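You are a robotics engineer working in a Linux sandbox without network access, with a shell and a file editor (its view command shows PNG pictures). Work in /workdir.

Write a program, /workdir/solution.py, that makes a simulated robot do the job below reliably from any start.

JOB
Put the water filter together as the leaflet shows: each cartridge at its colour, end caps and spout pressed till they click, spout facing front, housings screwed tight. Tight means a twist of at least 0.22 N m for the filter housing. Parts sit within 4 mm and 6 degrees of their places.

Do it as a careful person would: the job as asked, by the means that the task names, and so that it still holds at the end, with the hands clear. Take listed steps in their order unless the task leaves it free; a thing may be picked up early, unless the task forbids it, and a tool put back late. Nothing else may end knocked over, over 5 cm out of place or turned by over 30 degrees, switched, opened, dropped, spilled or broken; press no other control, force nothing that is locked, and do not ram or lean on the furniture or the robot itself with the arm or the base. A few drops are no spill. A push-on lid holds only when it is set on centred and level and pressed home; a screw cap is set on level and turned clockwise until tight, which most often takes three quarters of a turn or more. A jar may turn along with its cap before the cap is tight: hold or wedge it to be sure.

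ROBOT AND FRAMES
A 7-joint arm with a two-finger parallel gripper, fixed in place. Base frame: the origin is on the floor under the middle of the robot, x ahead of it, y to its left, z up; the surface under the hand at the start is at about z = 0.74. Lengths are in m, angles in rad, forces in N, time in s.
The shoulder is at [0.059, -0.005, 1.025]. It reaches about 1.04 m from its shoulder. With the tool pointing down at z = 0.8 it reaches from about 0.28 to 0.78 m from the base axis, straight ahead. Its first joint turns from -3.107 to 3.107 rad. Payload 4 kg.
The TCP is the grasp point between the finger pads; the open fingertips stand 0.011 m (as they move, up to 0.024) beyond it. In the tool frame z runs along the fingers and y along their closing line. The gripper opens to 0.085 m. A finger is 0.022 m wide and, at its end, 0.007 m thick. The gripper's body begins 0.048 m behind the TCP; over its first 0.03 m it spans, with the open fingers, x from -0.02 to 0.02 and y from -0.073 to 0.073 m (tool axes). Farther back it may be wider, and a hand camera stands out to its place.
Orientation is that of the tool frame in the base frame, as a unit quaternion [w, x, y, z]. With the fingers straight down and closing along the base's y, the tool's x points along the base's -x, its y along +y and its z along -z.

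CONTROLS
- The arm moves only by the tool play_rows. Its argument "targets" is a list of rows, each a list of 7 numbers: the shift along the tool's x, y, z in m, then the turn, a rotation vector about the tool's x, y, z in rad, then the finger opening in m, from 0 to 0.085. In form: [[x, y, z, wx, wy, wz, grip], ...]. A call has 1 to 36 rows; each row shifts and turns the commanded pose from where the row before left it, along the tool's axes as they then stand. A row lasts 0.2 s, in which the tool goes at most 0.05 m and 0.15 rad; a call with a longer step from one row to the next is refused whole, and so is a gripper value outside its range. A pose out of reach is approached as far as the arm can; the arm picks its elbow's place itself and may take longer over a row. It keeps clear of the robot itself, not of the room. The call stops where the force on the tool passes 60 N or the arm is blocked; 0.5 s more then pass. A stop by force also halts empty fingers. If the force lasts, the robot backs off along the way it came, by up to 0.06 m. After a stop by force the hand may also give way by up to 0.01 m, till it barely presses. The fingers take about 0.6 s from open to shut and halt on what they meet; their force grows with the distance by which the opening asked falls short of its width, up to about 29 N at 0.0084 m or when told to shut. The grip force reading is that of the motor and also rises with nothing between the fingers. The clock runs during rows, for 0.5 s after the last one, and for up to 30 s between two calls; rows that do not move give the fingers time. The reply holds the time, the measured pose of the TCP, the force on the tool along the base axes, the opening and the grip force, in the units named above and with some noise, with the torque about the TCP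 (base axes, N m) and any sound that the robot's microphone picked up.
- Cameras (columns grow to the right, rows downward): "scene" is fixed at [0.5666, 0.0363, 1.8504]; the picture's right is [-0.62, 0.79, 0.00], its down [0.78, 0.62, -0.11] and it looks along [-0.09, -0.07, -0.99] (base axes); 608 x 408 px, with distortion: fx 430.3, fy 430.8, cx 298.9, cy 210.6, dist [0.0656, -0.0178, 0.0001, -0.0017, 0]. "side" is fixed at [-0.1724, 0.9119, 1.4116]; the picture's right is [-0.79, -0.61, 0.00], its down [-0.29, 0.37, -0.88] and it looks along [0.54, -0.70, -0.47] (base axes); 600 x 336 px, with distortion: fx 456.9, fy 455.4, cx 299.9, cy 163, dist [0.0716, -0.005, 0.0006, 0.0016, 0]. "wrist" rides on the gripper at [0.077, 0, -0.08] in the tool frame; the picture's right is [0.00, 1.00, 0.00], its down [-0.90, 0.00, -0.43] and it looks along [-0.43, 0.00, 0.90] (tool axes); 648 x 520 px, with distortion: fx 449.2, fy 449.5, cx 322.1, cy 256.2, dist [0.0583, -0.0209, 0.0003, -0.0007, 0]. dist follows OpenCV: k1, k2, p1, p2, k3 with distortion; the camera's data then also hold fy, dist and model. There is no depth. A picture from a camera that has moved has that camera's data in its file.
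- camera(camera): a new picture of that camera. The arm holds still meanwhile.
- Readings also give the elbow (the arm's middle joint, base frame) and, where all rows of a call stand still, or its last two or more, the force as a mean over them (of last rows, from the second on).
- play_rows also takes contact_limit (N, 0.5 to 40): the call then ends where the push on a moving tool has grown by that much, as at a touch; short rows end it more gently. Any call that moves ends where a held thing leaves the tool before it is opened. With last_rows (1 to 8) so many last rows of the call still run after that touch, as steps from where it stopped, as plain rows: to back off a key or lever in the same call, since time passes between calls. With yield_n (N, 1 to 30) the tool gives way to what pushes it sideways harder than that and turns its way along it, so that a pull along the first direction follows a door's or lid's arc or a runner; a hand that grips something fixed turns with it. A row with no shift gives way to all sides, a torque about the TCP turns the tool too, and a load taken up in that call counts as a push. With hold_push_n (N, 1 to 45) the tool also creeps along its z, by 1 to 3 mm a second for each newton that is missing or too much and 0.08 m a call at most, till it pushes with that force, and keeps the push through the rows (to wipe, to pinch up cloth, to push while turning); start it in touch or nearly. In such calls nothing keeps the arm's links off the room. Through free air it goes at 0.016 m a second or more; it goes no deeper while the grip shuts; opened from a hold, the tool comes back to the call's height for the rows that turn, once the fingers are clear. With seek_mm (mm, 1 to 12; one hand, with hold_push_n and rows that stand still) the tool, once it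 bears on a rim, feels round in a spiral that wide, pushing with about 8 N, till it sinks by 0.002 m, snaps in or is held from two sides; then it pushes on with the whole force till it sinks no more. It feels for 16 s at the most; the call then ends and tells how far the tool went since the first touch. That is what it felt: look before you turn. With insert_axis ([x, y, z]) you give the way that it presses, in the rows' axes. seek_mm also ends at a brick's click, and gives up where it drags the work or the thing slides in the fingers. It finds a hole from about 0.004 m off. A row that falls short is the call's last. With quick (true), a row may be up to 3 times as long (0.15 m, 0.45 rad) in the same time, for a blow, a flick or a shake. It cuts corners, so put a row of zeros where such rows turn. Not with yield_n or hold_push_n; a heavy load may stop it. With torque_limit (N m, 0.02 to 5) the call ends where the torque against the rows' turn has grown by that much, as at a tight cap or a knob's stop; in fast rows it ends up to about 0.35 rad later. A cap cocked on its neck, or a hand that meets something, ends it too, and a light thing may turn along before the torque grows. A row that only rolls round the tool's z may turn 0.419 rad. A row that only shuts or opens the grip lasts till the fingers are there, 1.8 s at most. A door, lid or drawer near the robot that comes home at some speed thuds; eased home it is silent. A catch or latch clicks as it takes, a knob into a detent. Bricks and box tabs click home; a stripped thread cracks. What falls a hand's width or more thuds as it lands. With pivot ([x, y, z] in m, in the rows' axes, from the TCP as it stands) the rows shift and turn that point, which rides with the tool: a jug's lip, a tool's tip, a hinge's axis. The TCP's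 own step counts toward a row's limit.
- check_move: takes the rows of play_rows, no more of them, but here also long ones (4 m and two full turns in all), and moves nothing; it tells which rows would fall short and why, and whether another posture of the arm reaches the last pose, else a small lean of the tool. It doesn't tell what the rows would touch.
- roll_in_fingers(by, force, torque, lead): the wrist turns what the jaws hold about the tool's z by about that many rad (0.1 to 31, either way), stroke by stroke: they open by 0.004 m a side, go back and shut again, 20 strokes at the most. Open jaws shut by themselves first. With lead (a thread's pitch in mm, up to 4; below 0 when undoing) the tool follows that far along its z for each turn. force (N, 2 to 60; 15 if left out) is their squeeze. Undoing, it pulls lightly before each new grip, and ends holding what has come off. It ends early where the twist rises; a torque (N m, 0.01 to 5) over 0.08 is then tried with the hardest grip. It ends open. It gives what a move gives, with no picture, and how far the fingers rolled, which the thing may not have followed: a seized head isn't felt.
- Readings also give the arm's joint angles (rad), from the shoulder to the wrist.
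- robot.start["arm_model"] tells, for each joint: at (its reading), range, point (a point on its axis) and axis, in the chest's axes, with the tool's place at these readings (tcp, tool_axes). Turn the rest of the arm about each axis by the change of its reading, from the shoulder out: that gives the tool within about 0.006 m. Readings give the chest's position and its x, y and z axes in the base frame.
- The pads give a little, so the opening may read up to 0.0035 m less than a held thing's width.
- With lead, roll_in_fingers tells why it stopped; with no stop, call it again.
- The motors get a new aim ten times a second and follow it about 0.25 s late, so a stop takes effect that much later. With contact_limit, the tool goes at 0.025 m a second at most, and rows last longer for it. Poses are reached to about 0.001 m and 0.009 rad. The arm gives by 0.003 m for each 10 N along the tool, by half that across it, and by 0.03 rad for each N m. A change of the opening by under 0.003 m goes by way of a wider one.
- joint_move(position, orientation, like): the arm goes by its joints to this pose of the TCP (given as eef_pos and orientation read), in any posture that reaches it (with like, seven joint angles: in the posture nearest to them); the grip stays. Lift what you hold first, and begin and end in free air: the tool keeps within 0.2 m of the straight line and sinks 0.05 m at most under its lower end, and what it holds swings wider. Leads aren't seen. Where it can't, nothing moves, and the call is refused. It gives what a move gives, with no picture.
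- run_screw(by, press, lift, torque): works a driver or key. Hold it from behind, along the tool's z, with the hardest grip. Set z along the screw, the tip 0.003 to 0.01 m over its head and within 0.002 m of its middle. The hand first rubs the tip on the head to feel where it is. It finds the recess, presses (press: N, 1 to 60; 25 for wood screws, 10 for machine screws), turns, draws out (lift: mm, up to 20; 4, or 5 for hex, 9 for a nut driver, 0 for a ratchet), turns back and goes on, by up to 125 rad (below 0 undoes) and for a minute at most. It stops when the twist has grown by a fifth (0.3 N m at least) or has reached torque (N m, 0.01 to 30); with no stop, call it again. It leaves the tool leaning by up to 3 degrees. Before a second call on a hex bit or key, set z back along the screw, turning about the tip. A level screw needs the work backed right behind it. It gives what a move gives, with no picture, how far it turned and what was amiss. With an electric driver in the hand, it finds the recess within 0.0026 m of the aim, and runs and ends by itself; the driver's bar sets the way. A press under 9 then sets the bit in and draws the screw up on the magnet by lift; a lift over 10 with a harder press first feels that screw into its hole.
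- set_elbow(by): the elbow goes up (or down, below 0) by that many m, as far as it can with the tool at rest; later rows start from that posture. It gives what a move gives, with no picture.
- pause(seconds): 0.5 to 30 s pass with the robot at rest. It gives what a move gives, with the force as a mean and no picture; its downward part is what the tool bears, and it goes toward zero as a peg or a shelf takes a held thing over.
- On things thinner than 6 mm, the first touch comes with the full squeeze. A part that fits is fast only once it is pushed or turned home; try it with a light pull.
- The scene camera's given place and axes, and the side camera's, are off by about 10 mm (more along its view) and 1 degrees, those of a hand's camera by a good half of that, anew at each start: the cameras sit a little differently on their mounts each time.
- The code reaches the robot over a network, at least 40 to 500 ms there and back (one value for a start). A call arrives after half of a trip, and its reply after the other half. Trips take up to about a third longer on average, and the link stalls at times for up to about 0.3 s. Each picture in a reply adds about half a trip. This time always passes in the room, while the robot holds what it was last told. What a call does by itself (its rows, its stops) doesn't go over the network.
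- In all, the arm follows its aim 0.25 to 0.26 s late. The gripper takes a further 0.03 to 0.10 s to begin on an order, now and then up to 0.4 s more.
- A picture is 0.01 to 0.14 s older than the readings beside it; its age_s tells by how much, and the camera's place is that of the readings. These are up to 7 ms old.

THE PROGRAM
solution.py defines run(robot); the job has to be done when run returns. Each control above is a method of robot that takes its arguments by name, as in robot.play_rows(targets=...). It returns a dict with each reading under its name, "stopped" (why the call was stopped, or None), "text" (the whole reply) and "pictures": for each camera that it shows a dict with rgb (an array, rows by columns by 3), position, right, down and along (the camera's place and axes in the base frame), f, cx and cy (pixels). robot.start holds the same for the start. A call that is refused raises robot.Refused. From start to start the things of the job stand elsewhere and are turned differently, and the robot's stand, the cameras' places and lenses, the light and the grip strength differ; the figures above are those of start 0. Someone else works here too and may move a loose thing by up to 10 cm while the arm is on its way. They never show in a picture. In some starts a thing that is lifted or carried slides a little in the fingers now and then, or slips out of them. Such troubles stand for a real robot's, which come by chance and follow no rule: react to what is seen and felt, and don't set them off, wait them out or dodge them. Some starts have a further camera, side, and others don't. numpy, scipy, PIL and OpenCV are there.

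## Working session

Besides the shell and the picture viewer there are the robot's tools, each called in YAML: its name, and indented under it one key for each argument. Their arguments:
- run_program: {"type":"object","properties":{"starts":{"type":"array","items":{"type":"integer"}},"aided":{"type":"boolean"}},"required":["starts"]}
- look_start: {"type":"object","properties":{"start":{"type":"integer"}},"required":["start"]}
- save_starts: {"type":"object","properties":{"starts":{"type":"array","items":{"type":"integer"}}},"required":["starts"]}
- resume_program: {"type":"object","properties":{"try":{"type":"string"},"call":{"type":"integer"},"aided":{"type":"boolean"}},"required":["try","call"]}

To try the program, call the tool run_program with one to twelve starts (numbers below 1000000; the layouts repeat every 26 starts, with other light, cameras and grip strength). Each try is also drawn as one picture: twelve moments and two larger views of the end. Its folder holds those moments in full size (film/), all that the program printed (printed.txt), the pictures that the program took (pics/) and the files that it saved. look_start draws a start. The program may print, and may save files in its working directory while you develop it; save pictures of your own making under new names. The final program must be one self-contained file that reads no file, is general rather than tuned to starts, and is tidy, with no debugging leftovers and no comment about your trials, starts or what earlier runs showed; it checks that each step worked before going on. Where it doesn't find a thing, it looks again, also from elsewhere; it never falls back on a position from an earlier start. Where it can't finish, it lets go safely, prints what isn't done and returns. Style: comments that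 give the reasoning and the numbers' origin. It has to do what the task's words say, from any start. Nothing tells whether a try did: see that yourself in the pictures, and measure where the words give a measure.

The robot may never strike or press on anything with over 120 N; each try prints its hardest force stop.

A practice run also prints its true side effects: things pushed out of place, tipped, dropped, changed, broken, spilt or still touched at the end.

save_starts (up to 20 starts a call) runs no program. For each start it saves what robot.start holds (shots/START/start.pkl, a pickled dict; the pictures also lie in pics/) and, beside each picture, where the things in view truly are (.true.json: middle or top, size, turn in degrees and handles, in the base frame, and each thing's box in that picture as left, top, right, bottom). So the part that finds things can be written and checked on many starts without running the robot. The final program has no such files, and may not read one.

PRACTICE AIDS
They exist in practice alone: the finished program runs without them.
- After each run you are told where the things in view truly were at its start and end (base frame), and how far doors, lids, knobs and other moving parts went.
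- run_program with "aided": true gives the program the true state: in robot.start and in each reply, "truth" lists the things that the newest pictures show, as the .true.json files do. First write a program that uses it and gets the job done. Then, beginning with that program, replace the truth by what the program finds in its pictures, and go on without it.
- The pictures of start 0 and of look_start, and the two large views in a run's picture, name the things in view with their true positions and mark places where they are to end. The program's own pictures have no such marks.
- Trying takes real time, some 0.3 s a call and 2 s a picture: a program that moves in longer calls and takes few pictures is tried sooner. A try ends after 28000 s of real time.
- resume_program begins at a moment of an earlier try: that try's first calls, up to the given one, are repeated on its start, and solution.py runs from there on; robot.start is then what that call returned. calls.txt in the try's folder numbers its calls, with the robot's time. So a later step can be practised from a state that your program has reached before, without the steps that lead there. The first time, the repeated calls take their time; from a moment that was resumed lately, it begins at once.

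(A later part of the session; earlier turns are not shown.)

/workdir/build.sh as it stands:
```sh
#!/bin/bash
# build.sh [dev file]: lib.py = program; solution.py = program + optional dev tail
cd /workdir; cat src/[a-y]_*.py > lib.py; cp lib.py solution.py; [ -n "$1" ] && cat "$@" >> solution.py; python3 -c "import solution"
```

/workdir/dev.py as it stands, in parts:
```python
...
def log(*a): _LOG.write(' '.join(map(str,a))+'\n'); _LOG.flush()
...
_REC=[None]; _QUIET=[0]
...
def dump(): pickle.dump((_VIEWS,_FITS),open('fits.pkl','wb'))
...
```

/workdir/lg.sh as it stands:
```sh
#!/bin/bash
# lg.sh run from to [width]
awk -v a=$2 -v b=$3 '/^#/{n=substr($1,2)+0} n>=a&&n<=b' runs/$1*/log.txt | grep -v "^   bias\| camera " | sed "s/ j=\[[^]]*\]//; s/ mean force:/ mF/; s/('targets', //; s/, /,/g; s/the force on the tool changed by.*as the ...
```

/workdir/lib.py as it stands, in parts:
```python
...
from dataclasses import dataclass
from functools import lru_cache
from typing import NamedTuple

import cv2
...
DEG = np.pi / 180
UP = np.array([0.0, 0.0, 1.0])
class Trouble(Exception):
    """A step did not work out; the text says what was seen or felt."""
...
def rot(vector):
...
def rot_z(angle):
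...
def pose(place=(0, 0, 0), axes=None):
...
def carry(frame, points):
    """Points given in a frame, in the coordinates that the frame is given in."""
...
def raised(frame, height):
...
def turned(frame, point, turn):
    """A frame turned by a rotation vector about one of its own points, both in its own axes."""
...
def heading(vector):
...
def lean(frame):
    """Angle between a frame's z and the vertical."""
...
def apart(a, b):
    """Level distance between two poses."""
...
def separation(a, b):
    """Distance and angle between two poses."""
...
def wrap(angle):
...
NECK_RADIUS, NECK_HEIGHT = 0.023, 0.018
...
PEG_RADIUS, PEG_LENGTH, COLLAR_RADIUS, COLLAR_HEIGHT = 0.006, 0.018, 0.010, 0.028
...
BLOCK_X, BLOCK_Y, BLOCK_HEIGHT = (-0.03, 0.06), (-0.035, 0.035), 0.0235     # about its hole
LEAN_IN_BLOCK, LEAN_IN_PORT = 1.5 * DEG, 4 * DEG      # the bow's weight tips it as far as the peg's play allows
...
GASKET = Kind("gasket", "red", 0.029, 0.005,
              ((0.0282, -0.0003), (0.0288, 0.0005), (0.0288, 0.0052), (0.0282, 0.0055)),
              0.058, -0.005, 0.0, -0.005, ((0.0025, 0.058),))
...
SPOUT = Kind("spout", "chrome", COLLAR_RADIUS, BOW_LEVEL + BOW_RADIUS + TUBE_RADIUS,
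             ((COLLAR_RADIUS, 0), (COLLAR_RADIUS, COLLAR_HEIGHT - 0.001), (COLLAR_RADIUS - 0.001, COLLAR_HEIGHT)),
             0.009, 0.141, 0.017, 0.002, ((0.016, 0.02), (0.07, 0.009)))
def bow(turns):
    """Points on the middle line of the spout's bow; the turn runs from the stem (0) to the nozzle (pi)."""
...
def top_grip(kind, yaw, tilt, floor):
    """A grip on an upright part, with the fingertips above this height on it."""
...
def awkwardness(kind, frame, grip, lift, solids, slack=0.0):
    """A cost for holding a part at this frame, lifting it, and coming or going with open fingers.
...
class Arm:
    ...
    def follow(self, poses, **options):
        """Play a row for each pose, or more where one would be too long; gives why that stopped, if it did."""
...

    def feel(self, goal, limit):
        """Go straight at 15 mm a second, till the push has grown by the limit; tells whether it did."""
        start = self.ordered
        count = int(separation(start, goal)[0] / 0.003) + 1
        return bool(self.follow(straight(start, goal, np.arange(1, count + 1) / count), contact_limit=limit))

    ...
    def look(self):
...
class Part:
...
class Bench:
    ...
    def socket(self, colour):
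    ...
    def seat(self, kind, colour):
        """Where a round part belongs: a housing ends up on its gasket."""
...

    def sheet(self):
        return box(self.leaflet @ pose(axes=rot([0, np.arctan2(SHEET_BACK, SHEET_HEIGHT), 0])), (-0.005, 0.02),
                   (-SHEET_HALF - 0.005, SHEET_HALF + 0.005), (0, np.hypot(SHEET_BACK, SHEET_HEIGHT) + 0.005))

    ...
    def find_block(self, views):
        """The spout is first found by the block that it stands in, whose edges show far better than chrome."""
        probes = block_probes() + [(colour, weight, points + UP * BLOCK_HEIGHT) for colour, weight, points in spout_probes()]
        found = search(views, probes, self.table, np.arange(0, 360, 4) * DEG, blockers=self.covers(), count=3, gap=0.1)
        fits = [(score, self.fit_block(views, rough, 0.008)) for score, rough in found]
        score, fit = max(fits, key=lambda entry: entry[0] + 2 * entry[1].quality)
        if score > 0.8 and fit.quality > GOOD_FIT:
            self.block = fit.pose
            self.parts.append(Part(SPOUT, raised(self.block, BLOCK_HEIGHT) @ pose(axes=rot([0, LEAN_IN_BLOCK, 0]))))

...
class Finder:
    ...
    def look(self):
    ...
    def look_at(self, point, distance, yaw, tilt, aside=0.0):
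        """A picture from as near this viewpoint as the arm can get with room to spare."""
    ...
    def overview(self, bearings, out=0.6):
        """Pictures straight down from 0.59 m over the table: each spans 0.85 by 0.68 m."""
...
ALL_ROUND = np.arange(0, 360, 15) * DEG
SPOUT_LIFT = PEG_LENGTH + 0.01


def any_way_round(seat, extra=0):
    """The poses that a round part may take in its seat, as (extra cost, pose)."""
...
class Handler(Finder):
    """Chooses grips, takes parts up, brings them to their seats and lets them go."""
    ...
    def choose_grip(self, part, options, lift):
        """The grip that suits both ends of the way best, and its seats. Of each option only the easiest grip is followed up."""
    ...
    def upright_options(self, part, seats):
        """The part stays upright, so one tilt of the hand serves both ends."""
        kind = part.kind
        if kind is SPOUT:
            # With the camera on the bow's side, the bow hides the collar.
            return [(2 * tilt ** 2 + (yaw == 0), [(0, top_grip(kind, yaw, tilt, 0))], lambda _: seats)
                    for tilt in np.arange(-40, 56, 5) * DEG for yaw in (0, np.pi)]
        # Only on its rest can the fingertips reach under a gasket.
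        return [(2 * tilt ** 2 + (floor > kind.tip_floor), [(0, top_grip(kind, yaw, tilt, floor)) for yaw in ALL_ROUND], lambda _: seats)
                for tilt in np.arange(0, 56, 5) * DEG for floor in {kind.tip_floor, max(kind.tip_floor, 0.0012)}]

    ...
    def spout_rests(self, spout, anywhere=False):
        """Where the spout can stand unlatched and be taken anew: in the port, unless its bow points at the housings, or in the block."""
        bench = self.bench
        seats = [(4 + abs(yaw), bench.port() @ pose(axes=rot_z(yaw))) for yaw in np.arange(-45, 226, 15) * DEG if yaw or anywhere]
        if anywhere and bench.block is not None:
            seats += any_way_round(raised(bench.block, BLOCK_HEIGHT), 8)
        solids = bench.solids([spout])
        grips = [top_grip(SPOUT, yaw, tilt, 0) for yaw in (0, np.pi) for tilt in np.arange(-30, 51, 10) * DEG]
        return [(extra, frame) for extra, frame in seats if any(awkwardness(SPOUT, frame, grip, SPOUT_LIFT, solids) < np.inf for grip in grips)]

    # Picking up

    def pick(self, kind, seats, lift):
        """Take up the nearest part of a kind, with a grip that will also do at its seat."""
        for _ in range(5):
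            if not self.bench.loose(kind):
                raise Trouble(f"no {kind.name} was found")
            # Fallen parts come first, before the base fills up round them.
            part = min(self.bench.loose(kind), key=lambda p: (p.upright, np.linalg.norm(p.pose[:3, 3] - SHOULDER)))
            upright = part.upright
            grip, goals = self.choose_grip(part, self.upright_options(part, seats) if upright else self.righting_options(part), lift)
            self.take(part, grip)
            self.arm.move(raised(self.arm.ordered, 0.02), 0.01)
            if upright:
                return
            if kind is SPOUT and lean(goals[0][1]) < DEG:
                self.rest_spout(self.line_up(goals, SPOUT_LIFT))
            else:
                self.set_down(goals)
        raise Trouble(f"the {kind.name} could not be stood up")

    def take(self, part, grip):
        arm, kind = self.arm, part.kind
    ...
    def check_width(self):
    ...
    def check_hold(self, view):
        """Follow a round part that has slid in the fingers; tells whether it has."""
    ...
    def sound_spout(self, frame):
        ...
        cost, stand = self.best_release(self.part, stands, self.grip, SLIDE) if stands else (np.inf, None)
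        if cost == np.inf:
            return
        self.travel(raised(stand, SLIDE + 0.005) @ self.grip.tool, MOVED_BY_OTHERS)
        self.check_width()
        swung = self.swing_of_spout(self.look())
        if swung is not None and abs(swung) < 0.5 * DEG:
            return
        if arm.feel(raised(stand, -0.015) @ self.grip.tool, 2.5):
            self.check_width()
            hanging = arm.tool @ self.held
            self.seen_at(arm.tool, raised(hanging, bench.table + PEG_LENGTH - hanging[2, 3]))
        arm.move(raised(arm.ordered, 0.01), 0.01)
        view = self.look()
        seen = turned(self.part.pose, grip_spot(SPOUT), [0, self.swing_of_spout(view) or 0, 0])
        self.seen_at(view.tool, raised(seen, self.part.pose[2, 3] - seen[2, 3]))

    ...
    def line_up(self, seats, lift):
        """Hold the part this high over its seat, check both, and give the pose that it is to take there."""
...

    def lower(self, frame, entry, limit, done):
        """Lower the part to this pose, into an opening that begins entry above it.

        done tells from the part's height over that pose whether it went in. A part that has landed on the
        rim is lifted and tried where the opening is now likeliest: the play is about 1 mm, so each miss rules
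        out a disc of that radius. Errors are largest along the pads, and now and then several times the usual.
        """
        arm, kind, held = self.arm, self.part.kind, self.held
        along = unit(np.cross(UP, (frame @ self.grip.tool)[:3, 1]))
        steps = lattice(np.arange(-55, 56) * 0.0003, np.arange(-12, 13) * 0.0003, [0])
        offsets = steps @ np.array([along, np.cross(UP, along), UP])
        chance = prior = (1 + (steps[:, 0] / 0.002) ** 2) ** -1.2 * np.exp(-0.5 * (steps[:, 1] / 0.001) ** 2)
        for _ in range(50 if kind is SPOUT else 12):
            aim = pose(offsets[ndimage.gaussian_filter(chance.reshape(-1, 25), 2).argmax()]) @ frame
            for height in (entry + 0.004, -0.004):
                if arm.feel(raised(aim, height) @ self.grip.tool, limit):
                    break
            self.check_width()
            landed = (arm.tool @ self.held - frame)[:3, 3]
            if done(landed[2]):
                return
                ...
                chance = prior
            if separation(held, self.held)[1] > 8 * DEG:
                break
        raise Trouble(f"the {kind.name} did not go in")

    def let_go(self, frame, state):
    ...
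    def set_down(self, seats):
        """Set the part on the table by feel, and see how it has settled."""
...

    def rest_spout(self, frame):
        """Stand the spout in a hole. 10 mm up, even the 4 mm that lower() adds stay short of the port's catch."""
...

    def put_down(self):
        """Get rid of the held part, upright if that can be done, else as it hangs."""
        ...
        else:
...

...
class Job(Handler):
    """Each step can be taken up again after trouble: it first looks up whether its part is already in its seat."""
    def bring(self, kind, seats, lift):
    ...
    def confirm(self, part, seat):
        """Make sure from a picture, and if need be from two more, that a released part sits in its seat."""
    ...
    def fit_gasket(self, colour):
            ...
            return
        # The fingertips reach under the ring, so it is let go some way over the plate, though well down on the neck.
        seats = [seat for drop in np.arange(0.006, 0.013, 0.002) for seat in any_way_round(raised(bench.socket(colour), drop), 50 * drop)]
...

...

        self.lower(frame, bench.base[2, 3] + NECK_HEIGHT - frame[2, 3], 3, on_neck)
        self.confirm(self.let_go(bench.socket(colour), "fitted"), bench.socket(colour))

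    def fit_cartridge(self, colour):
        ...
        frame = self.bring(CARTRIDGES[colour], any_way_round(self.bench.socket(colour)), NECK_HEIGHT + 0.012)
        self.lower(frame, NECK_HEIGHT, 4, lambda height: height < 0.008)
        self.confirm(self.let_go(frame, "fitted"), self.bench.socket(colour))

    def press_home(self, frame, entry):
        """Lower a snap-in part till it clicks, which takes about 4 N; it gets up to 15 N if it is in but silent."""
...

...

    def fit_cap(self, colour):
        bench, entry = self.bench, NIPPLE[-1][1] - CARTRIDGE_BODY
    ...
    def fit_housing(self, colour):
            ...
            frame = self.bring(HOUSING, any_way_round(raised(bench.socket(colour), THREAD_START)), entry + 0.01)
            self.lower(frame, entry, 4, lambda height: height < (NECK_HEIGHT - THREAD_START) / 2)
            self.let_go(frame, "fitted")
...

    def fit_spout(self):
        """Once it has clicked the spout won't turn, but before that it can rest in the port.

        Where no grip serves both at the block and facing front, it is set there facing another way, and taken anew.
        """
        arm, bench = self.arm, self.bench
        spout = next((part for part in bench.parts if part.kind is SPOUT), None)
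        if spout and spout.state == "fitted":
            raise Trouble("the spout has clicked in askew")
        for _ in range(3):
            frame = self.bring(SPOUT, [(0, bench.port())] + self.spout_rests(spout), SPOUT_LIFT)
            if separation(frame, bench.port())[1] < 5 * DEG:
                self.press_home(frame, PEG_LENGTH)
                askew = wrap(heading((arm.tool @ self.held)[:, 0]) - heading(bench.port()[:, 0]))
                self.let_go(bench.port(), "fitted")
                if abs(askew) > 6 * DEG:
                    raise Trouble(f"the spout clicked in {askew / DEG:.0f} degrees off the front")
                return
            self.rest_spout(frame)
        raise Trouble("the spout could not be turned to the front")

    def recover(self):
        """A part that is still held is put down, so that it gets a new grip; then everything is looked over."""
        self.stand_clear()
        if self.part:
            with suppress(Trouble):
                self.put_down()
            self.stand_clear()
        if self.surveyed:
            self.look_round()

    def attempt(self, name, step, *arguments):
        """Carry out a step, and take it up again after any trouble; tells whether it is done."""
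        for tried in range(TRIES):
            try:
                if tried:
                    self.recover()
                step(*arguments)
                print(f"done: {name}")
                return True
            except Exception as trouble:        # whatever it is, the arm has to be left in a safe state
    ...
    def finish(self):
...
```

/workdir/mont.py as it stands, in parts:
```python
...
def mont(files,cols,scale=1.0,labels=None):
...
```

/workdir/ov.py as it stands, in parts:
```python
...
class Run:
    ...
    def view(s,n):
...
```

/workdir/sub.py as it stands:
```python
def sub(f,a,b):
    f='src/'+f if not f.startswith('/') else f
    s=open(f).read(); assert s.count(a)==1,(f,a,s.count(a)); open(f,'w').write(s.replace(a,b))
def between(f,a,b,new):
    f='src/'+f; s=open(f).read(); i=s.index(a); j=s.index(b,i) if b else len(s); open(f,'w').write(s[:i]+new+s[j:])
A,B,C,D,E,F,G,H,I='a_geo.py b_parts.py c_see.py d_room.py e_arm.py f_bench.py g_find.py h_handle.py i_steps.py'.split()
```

View /workdir/v/a.png

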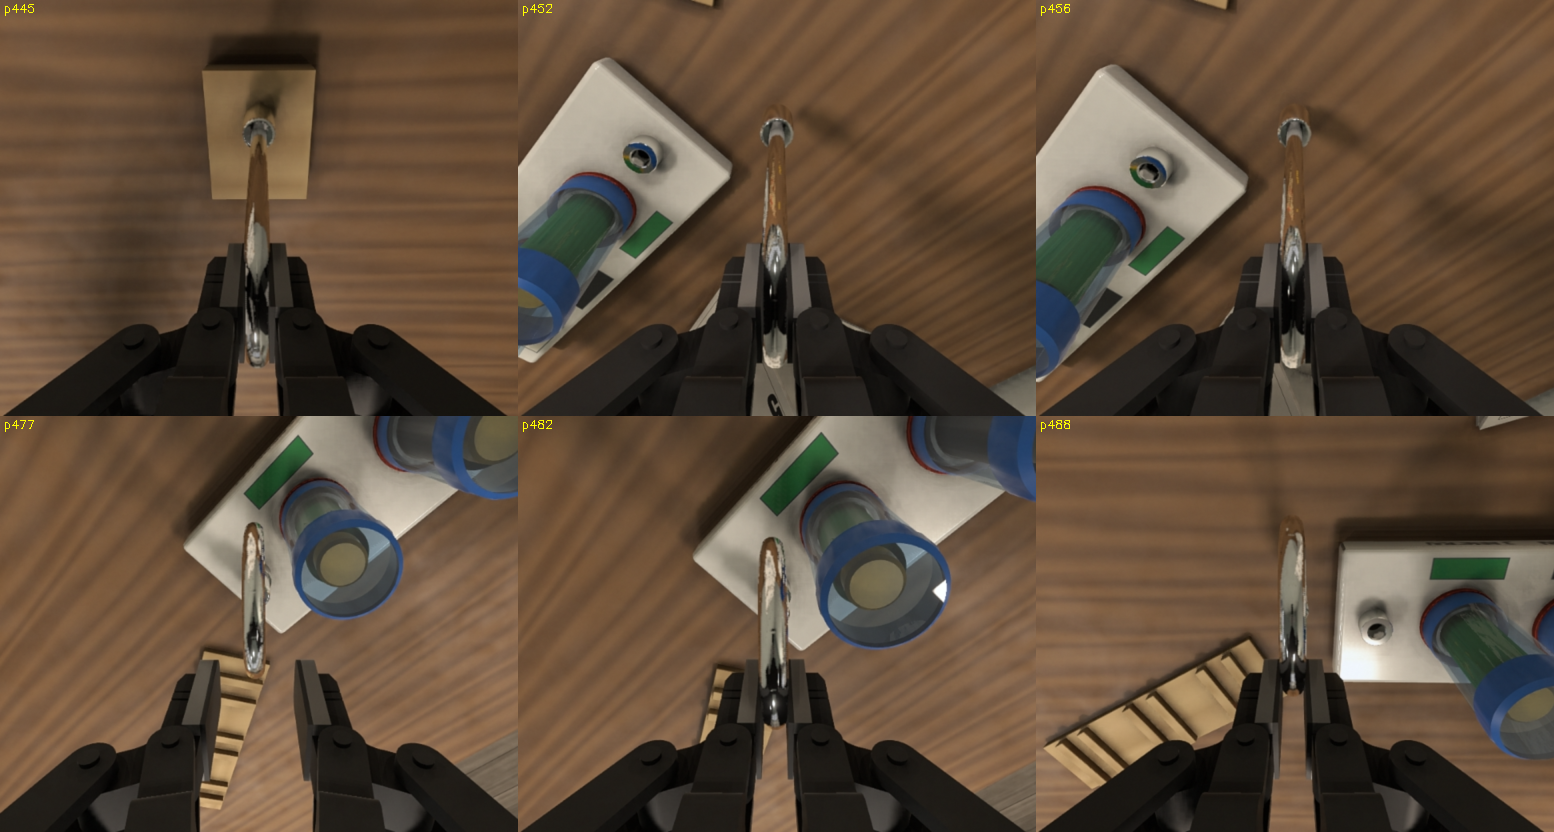

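```bash
cd /workdir && grep "identify\|sightings\|TRUTH" runs/022_start15/log.txt | sed 's/TRUTH.*filter spout/T spout/' | cut -c1-170; ./lg.sh 022_start19 44 66 200 | grep -v "hold_still<look" | cut -c1-190; ./lg.sh 022_start19 140 162 200 | grep  "fit\|check_hold\|feel" | cut -c1-190; python3 - <<'EOF'
from ov import *
R=Run('022_start15/'); ns=sorted(R.V); ims=[R.view(n).rgb[...,::-1].astype(np.uint8) for n in [n for n in ns if 770<n<833][-6:-3]]
R=Run('022_start19/'); ns=sorted(R.V); sel=[n for n in ns if 48<n<63][-3:]; ims+=[R.view(n).rgb[...,::-1].astype(np.uint8) for n in sel]
cv2.imwrite('v/a.png',mont(ims,3,.8,['a','b','c']+[str(n) for n in sel]))
EOF
```

```text
T spout', [0.608, -0.282, 0.831], 2, -93.0), ('spout block', [0.623, -0.283, 0.752], 0, -93.0), ('water filter leaflet', [0.821, 0.019, 0.873], 0, -79.0)]
   sightings housing [[644.0, -98.0, 794.8]] (2.3s)
   identify housing near [644.0, -98.0, 794.8]: housing loose [644.2, -98.9, 795.0] L0 (4.7s)
T spout', [0.56, 0.299, 0.761], 93, -96.0), ('gasket rest', [0.447, 0.477, 0.748], 0, -63.0), ('water filter leaflet', [0.821, 0.019, 0.873], 0, -79.0)]
T spout', [0.56, 0.299, 0.761], 93, -96.0), ('gasket rest', [0.447, 0.477, 0.748], 0, -63.0), ('water filter leaflet', [0.821, 0.019, 0.873], 0, -79.0)]
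   sightings spout [[512.0, 230.0, 763.8], [412.0, -630.0, 777.8], [344.0, -630.0, 777.8]] (1.3s)
   identify spout near [512.0, 230.0, 763.8]: False (9.3s)
   sightings spout [[504.0, 66.0, 763.8], [144.0, -378.0, 749.8], [144.0, 382.0, 749.8]] (2.5s)
   identify spout near [504.0, 66.0, 763.8]: spout loose [483.9, 57.6, 746.6] L90 (8.7s)
T spout', [0.56, 0.299, 0.761], 93, -96.0), ('water filter leaflet', [0.821, 0.019, 0.873], 0, -79.0), ('spout block', [0.623, -0.282, 0.752], 0, -93.0)]
   sightings spout [[416.0, -630.0, 777.8], [516.0, -630.0, 777.8], [512.0, 230.0, 763.8]] (1.0s)
   identify spout near [512.0, 230.0, 763.8]: False (7.3s)
   sightings spout [[504.0, 66.0, 763.8], [144.0, 382.0, 749.8], [144.0, -378.0, 749.8]] (2.2s)
   identify spout near [504.0, 66.0, 763.8]: spout loose [488.8, 55.1, 759.5] L109 (8.6s)

#44 100.9  feel<lower<fit_gasket [7),('contact_limit',3)] p=[694.0,-95.6,789.1] F=[0.0,-0.1,1.4] M=[-0.01,0.03,-0.01] w=57.5/20 stopped in row 7: TOUCH OFF [1.3,0.2,-0.0]
#45 102.6  move<lower<fit_gasket 4 p=[693.5,-96.1,806.5] F=[0.4,-0.8,0.7] M=[0.01,0.01,0.01] w=57.5/20  OFF [0.8,-0.3,0.4]
   check_hold gasket False held=[1.3,0.1,12.4] L0.3 (0.6s)
#48 106.1  feel<lower<fit_gasket [2),('contact_limit',3)] p=[692.1,-96.3,801.9] F=[-0.2,0.3,0.9] M=[0.0,-0.01,0.02] w=57.5/20  OFF [0.0,-0.3,-0.3]
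#49 108.2  feel<lower<fit_gasket [7),('contact_limit',3)] p=[692.7,-95.5,789.1] F=[-0.3,-0.1,0.7] M=[-0.08,-0.02,0.02] w=57.5/20 stopped in row 6: TOUCH OFF [0.6,0.5,0.1]
#50 109.8  move<lower<fit_gasket 4 p=[692.9,-95.6,806.4] F=[0.5,0.6,0.6] M=[0.02,0.0,-0.01] w=57.5/20  OFF [0.8,0.4,0.3]
   check_hold gasket False held=[1.3,0.1,12.4] L0.3 (0.4s)
#53 113.1  feel<lower<fit_gasket [2),('contact_limit',3)] p=[691.9,-95.1,802.1] F=[0.9,0.0,-0.3] M=[0.01,0.02,-0.02] w=57.5/20  OFF [0.4,0.6,-0.1]
#54 115.3  feel<lower<fit_gasket [7),('contact_limit',3)] p=[692.4,-95.8,788.9] F=[0.6,-0.6,1.0] M=[-0.06,0.01,-0.01] w=57.5/20 stopped in row 7: TOUCH OFF [0.9,-0.1,0.1]
#55 116.9  move<lower<fit_gasket 4 p=[692.3,-95.9,806.7] F=[-0.2,-0.6,0.1] M=[0.01,0.02,0.01] w=57.5/20  OFF [0.8,-0.2,0.6]
   check_hold gasket False held=[1.3,0.1,12.4] L0.3 (0.5s)
#58 120.3  feel<lower<fit_gasket [2),('contact_limit',3)] p=[690.8,-95.1,802.2] F=[-0.2,0.0,-0.6] M=[0.0,-0.01,-0.02] w=57.5/20  OFF [-0.2,0.6,0.1]
#59 122.2  feel<lower<fit_gasket [7),('contact_limit',3)] p=[691.6,-95.8,793.3] F=[1.1,-1.3,0.2] M=[-0.01,-0.01,-0.01] w=57.5/19 stopped in row 5: TOUCH OFF [0.6,-0.1,-0.0]
#60 123.7  move<lower<fit_gasket 3 p=[689.9,-95.1,806.1] F=[-0.7,0.2,-0.8] M=[0.03,0.0,-0.01] w=57.5/19  OFF [-1.1,0.6,0.0]
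   check_hold gasket True held=[1.7,0.0,11.9] L9.3 (0.5s)
>>> gasket at the white label: the gasket did not go in
#63 128.7  move<stand_clear<recover 10 p=[691.7,-96.2,916.9] F=[-0.3,-0.1,-0.7] M=[0.01,0.02,0.0] w=57.5/19  OFF [1.7,-1.1,0.5]
#64 131.0  move<travel<set_down 4 p=[690.8,-96.0,975.9] F=[0.2,0.3,-0.3] M=[-0.01,0.01,0.0] w=57.5/19  OFF [0.5,-0.7,1.1]
#65 135.9  move<travel<set_down 20 p=[422.3,-431.7,974.9] F=[-0.4,0.8,-0.2] M=[-0.02,0.04,-0.02] w=57.5/19  OFF [1.7,-1.4,0.2]
#66 138.6  move<travel<set_down 9 p=[421.7,-430.4,810.3] F=[-1.0,0.4,-0.5] M=[0.0,-0.03,0.02] w=57.5/20  OFF [1.1,-0.1,0.6]
   check_hold gasket False held=[1.3,0.1,13.0] L0.5 (0.3s)
   fit 43 fit_base<check_base grey q=0.96 seen=0.50 at=[607.8,-72.7,767.7] d=[0.2,-0.0,0.0] r=[0.0,0.0,-0.06] 
#145 287.2  feel<lower<fit_gasket [13),('contact_limit',3)] p=[608.0,-72.6,803.2] F=[0.0,0.6,-0.8] M=[0.05,-0.02,-0.01] w=58.1/20  OFF [0.7,0.3,0.3]
#146 289.4  feel<lower<fit_gasket [7),('contact_limit',3)] p=[607.5,-73.4,788.6] F=[-0.4,-0.4,0.7] M=[-0.02,0.02,-0.02] w=58.1/21 stopped in row 7: TOUCH OFF [0.2,-0.5,0.0]
#147 291.1  move<lower<fit_gasket 4 p=[607.3,-73.2,808.0] F=[-0.2,0.7,0.0] M=[0.02,0.01,-0.02] w=58.1/20  OFF [0.0,-0.3,1.2]
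   check_hold gasket False held=[1.3,0.1,13.0] L0.4 (0.4s)
#150 294.4  feel<lower<fit_gasket [2),('contact_limit',3)] p=[607.0,-72.5,802.5] F=[0.3,0.4,0.3] M=[0.0,0.0,-0.02] w=58.1/21  OFF [0.4,-0.1,-0.2]
#151 296.3  feel<lower<fit_gasket [7),('contact_limit',3)] p=[607.4,-73.1,792.1] F=[1.8,-0.5,-0.8] M=[0.02,0.01,0.02] w=58.1/20 stopped in row 6: TOUCH OFF [0.8,-0.7,0.1]
#152 298.0  move<lower<fit_gasket 4 p=[607.1,-73.1,807.1] F=[-0.5,-0.2,0.2] M=[0.02,0.01,-0.01] w=58.1/20  OFF [0.5,-0.7,0.5]
   check_hold gasket False held=[1.3,0.1,13.0] L0.4 (0.5s)
#155 301.4  feel<lower<fit_gasket [2),('contact_limit',3)] p=[606.3,-72.8,802.9] F=[0.0,0.4,-0.2] M=[0.0,0.02,0.0] w=58.1/21  OFF [0.3,0.1,0.2]
#156 303.3  feel<lower<fit_gasket [7),('contact_limit',3)] p=[605.1,-72.0,796.0] F=[0.5,-0.1,-0.3] M=[0.03,0.05,-0.02] w=58.1/21 stopped in row 5: TOUCH OFF [-0.9,0.9,-0.0]
#157 304.8  move<lower<fit_gasket 3 p=[605.6,-72.4,807.9] F=[0.6,0.3,0.2] M=[0.02,0.01,0.01] w=58.1/21  OFF [-0.4,0.5,1.2]
   check_hold gasket True held=[1.8,0.0,12.8] L10.1 (0.4s)
```

View /workdir/v/a.png

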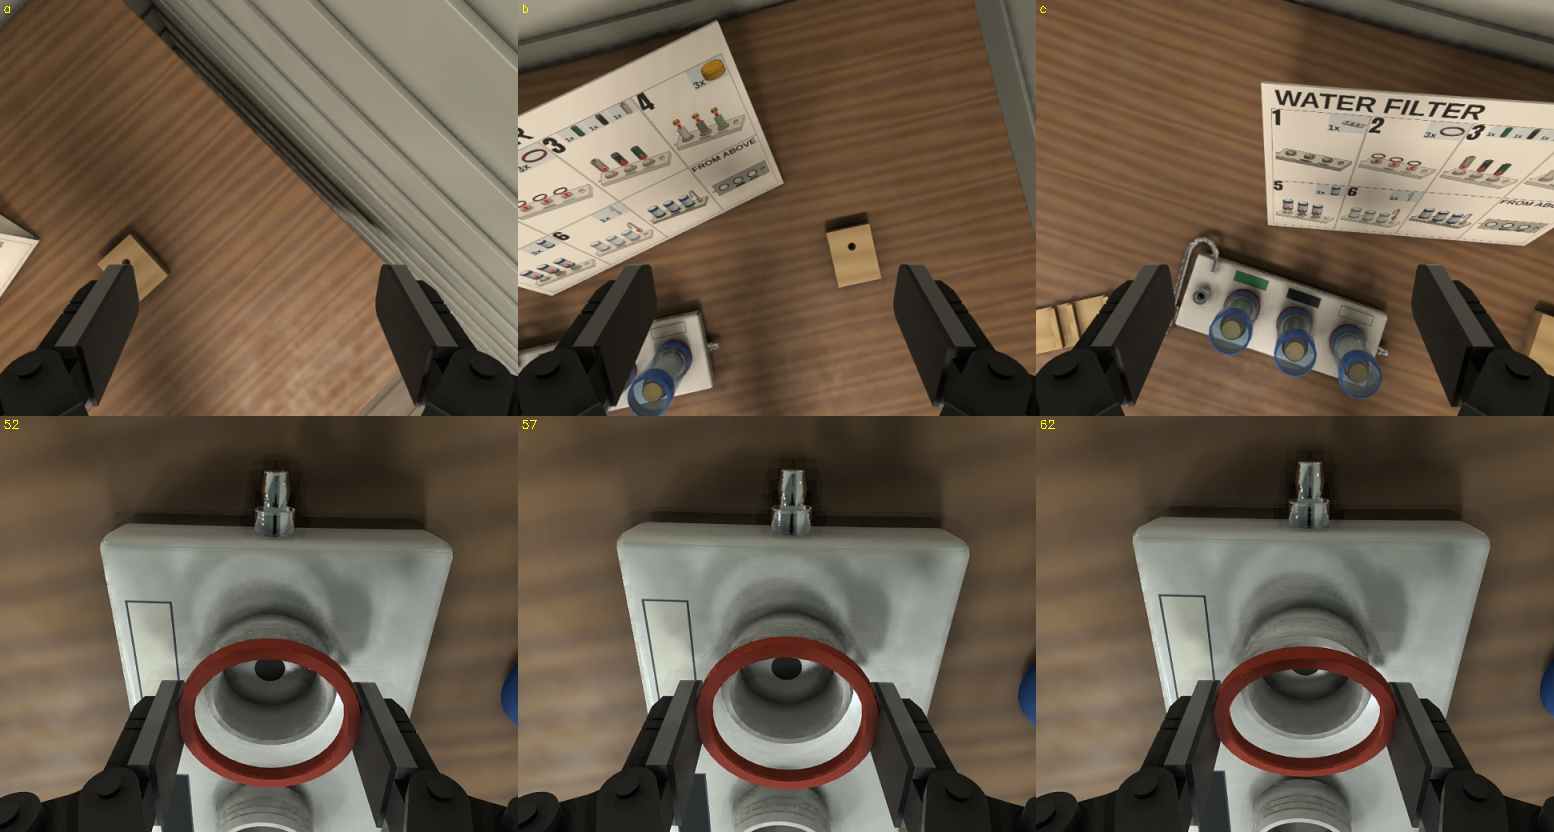

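```bash
cd /workdir
grep -c "feel<clicked" runs/01[89]_*/log.txt runs/022*/log.txt | grep -v ":0"; ./lg.sh 022_start1/ 386 398 220 2>/dev/null | head -0; awk '/^#/{n=substr($1,2)+0} n>=391' runs/022_start1/log.txt | grep "^#" | cut -c1-330 | sed "s/ j=\[[^]]*\]//"; grep -h "feel<clicked" runs/01[89]_*/log.txt runs/022_start{1,5,11,19}/log.txt | sed "s/ j=\[[^]]*\]//" | cut -c1-250 | grep snap
```

```text
runs/018_start10/log.txt:2
runs/022_start15/log.txt:72
#391 919.3  feel<lower<press_home [('targets', 11), ('contact_limit', 4)] p=[545.7, -82.2, 953.2] F=[0.1, -0.2, -0.8] M=[-0.02, 0.04, 0.0] w=8.7/37 
#392 921.8  feel<lower<press_home [('targets', 9), ('contact_limit', 4)] p=[545.2, -81.8, 932.9] F=[0.6, 0.3, -1.8] M=[0.0, 0.0, 0.01] w=8.7/37 heard: snap | stopped in row 9: the force on the tool changed by as much as was asked; the commanded pose now lies on the row's line, as far alon
#393 922.9  hold_still<set_fingers<let_go 1 p=[545.5, -81.6, 934.2] F=[-0.1, 0.3, -0.8] M=[0.01, -0.03, -0.01] w=18.9/0 mean force: [-0.01, -0.01, -0.53]
#394 924.6  move<let_go<fit_spout 5 p=[536.5, -81.4, 968.4] F=[0.5, 0.6, 0.1] M=[-0.01, 0.01, 0.06] w=18.9/0 
#395 925.7  hold_still<set_fingers<stand_clear 1 p=[536.6, -81.3, 968.2] F=[-0.3, 0.1, 1.3] M=[-0.01, -0.01, -0.03] w=24.1/0 mean force: [-0.45, 0.18, -0.05]
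#396 926.8  move<stand_clear<finish 2 p=[536.5, -81.6, 978.4] F=[-0.5, 0.0, -0.4] M=[0.0, 0.02, 0.01] w=24.1/0 
#397 927.9  hold_still<set_fingers<stand_clear 1 p=[536.4, -81.5, 978.1] F=[-0.1, -0.5, -0.5] M=[0.01, 0.01, 0.03] w=29.1/0 mean force: [-0.24, 0.06, 0.24]
#398 928.9  move<stand_clear<finish 2 p=[535.9, -81.3, 988.3] F=[-0.8, -1.3, 0.6] M=[0.02, 0.0, 0.0] w=29.1/0 
```

```bash
cd /workdir && python3 - <<'EOF'
from sub import *
sub(A,"from functools import lru_cache\n","from functools import lru_cache\nfrom itertools import takewhile\n")
# gentle touches
sub(E,'''    def feel(self, goal, limit):
        """Go straight at 15 mm a second, till the push has grown by the limit; tells whether it did."""
        start = self.ordered
        count = int(separation(start, goal)[0] / 0.003) + 1
''','''    def feel(self, goal, limit, step=0.003):
        """Go straight till the push has grown by the limit; tells whether it did.

        The arm stops 0.25 s late and gives 1.65 N a mm, so each mm of the step adds 2 N to the touch.
        """
        start = self.ordered
        count = int(separation(start, goal)[0] / step) + 1
''')
sub(H,'''            # With the camera on the bow's side, the bow hides the collar.
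            return [(2 * tilt ** 2 + (yaw == 0), [(0, top_grip(kind, yaw, tilt, 0))], lambda _: seats)
                    for tilt in np.arange(-40, 56, 5) * DEG for yaw in (0, np.pi)]
''','''            # Only a camera that is well behind the stem sees the collar past the bow.
            return [(2 * tilt ** 2 + 10 * (yaw == 0 or tilt > 16 * DEG), [(0, top_grip(kind, yaw, tilt, 0))], lambda _: seats)
                    for yaw, tilt in SPOUT_GRIPS]
''')
sub(H,"SPOUT_LIFT = PEG_LENGTH + 0.01\n","""SPOUT_GRIPS = [(yaw, tilt * DEG) for yaw in (0, np.pi) for tilt in range(-40, 56, 5)]
SPOUT_LIFT = PEG_LENGTH + 0.01
OVER_CATCH = 0.006              # this far from home the peg is well in the port, and 4.5 mm short of its catch
GENTLE = 2.5, 0.0012            # limit and step of a 5 N touch: at 10 N the spout swings in the fingers
""")
sub(H,"        grips = [top_grip(SPOUT, yaw, tilt, 0) for yaw in (0, np.pi) for tilt in np.arange(-30, 51, 10) * DEG]\n",
      "        grips = [top_grip(SPOUT, yaw, tilt, 0) for yaw, tilt in SPOUT_GRIPS[::2]]\n")
sub(H,'''    # Picking up

''','''    def turning_options(self, spout):
        """The seats are the stages of the turn to the front that a grip can follow, with the peg in the port."""
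        port, solids = self.bench.port(), self.bench.solids([spout])
        # The turn doesn't pass the housings, which stand a quarter turn clockwise from the front.
        off = wrap(heading(spout.pose[:, 0]) - heading(port[:, 0]) - np.pi / 2) + np.pi / 2
        stages = [(5 * bool(yaw) + 5 * abs(yaw), port @ pose(UP * OVER_CATCH, rot_z(yaw))) for yaw in np.linspace(off, 0, 2 + int(abs(off) / 0.1))]

        def followed(grip):
            return list(takewhile(lambda stage: awkwardness(SPOUT, stage[1], grip, 0, solids) < np.inf, stages))

        return [(2 * tilt ** 2, [(0, top_grip(SPOUT, yaw, tilt, 0))], followed) for yaw, tilt in SPOUT_GRIPS]

    # Picking up

''')
sub(H,"        if arm.feel(raised(stand, -0.015) @ self.grip.tool, 2.5):","        if arm.feel(raised(stand, -0.015) @ self.grip.tool, *GENTLE):")
sub(H,"    def lower(self, frame, entry, limit, done):","    def lower(self, frame, entry, done):")
sub(H,'''        for _ in range(50 if kind is SPOUT else 12):''','''        touch = {SPOUT: GENTLE, GASKET: (3,)}.get(kind, (4,))
        for _ in range(25 if kind is SPOUT else 12):''')
sub(H,"raised(aim, height) @ self.grip.tool, limit):","raised(aim, height) @ self.grip.tool, *touch):")
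sub(H,'''            if separation(held, self.held)[1] > 8 * DEG:
                break''','''            # A part that has tipped needs a new grip, and a peg that went down beside its hole a new sounding.
            if separation(held, self.held)[1] > 8 * DEG or kind is SPOUT and landed[2] < entry - 0.005:
                break''')
between(H,"    def rest_spout(self, frame):","    def put_down",'''    def peg_is_in(self):
        """In a bore, a step to either side puts a moment on the fingers."""
        arm, start, moments = self.arm, self.arm.ordered, []
        for side in (1, -1, 0):
            arm.follow([start @ pose([0, 0.003 * side, 0])] * 2)
            moments.append(np.cross(UP, start[:3, 1]) @ arm.reply["moment"])
        return abs(moments[0] - moments[1]) > 0.1

    def rest_spout(self, frame):
        """Stand the spout in a hole; lower() goes 4 mm further than it is told."""
        self.lower(raised(frame, OVER_CATCH + 0.004), PEG_LENGTH - OVER_CATCH - 0.004, lambda height: height < 0.002 and self.peg_is_in())
        self.leave_in_hole(frame)

    def leave_in_hole(self, frame):
        self.hole = self.bench.resting(frame)
        self.let_go(self.hole, "loose")

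''')
sub(F,'''    def sheet(self):''','''    def resting(self, frame):
        """How the spout comes to stand, unlatched, in the hole under this frame."""
        in_port = apart(frame, self.port()) < 0.01
        hole = raised(self.port(), 0.0015) if in_port else raised(self.block, BLOCK_HEIGHT)
        return pose(hole[:3, 3], rot_z(heading(frame[:, 0])) @ rot([0, LEAN_IN_PORT if in_port else LEAN_IN_BLOCK, 0]))

    def sheet(self):''')
sub(F,"self.parts.append(Part(SPOUT, raised(self.block, BLOCK_HEIGHT) @ pose(axes=rot([0, LEAN_IN_BLOCK, 0]))))","self.parts.append(Part(SPOUT, self.resting(self.block)))")
between(I,"        # The fingertips reach under the ring","        self.confirm(self.let_go(bench.socket(colour)",'''        # The fingertips reach 5 mm or more under the ring, so it is let go some way over the plate, though well down on the neck.
        frame = self.bring(GASKET, any_way_round(raised(bench.socket(colour), 0.008)), NECK_HEIGHT + 0.008)

        def on_neck(height):
            """A ring that catches on the rim tips in the fingers with next to no force, so a picture has to tell."""
            if height < 0.003:
                self.check_hold(self.look())
            return height < 0.003 and lean(self.part.pose) < 8 * DEG and self.part.pose[2, 3] < frame[2, 3] + 0.004

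        self.lower(frame, NECK_HEIGHT - 0.008, on_neck)
''')
sub(I,"self.lower(frame, NECK_HEIGHT, 4, lambda","self.lower(frame, NECK_HEIGHT, lambda")
sub(I,"self.lower(frame, entry, 4, lambda height: height < (NECK","self.lower(frame, entry, lambda height: height < (NECK")
between(I,"    def press_home(","    def fit_cap(",'''    def press_till_click(self, before):
        """A snap takes about 4 N; a part that stays silent gets 10 N. Tells whether there is a click more than before."""
        for force in (4, 10):
            if self.arm.clicks == before:
                self.arm.feel(raised(self.arm.ordered, -0.012), force)
        return self.arm.clicks > before

    def press_home(self, frame, entry):
        before = self.arm.clicks
        self.lower(frame, entry, lambda height: self.arm.clicks > before or height < entry - 0.0035 and self.press_till_click(before))

''')
between(I,"    def fit_spout(self):","    def recover(",'''    def fit_spout(self):
        """Once it has clicked the spout won't turn, but before that it can rest in the port.

        Where no grip serves both at the block and facing front, it is set there facing another way, taken anew and turned.
        """
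        arm, bench = self.arm, self.bench
        for _ in range(4):
            spout = next((part for part in bench.parts if part.kind is SPOUT), None)
            if spout is None or spout.state == "fitted":
                raise Trouble("the spout has clicked in askew" if spout else "no spout was found")
            if spout.state == "loose" and bench.in_port(spout):
                if self.turn_in_port(spout):
                    break
            elif self.carry_to_port(spout):
                break
        else:
            raise Trouble("the spout could not be turned to the front")
        askew = wrap(heading((arm.tool @ self.held)[:, 0]) - heading(bench.port()[:, 0]))
        self.let_go(bench.port(), "fitted")
        if abs(askew) > 6 * DEG:
            raise Trouble(f"the spout clicked in {askew / DEG:.0f} degrees off the front")

    def faces_front(self, frame):
        return separation(frame, self.bench.port())[1] < 2 * DEG

    def carry_to_port(self, spout):
        """Tells whether the spout has clicked in; else it rests in the port."""
        seats = [(0, self.bench.port())] + self.spout_rests(spout)
        if self.part is None:
            self.pick(SPOUT, seats, SPOUT_LIFT)
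        if self.part is None:
            return False
        frame = self.line_up(seats, SPOUT_LIFT)
        self.press_home(frame, PEG_LENGTH) if self.faces_front(frame) else self.rest_spout(frame)
        return self.part is not None

    def turn_in_port(self, spout):
        """Turn the spout as far to the front as one grip reaches; tells whether it has then clicked in."""
        arm = self.arm
        grip, stages = self.choose_grip(spout, self.turning_options(spout), 0)
        self.take(spout, grip)
        if arm.follow([frame @ self.grip.tool for _, frame in stages]):
            raise Trouble("the spout could not be turned in the port")
        self.check_width()
        if not self.faces_front(stages[-1][1]):
            self.leave_in_hole(stages[-1][1])
        elif not self.press_till_click(arm.clicks):
            raise Trouble("the spout did not click")
        return self.part is not None

''')
sub(H,'''                self.rest_spout(self.line_up(goals, SPOUT_LIFT))
            else:
                self.set_down(goals)
''','''                self.rest_spout(self.line_up(goals, SPOUT_LIFT))
                if self.bench.in_port(part):
                    return
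            else:
                self.set_down(goals)
''')
sub(H,'"""Take up the nearest part of a kind, with a grip that will also do at its seat."""','"""Take up the nearest part of a kind, with a grip that will also do at its seat. A spout that was stood up in the port stays there."""')
EOF
cat > exp_sp.py <<'EOF'
_pin=Handler.peg_is_in
def _peg(self):
    r=_pin(self); log('   peg_is_in',r); return r
Handler.peg_is_in=_peg
_lih=Handler.leave_in_hole
def _leave(self,frame):
    _lih(self,frame); n0=_REC[0].n; ov=self.overview([-35,0,35]); c=carry(self.hole,[0,0,.1])
    cl=[self.look_at(c,0.3,0,t*DEG,a) for t,a in ((5,.11),(40,0),(5,-.11))]
    pickle.dump((self.hole,[v.n for v in ov],[v.n for v in cl],[t for t in _REC[0].camera(camera='scene')['truth'] if 'filter spout' in t['name']]),open('hole_%d.pkl'%n0,'wb'))
Handler.leave_in_hole=_leave
def _run(robot):
    job=Job(robot)
    if job.attempt('set out',job.set_out): job.attempt('spout',job.fit_spout)
    job.finish()
EOF
./build.sh dev.py exp.py exp_sp.py
```

```text
(no output)
```

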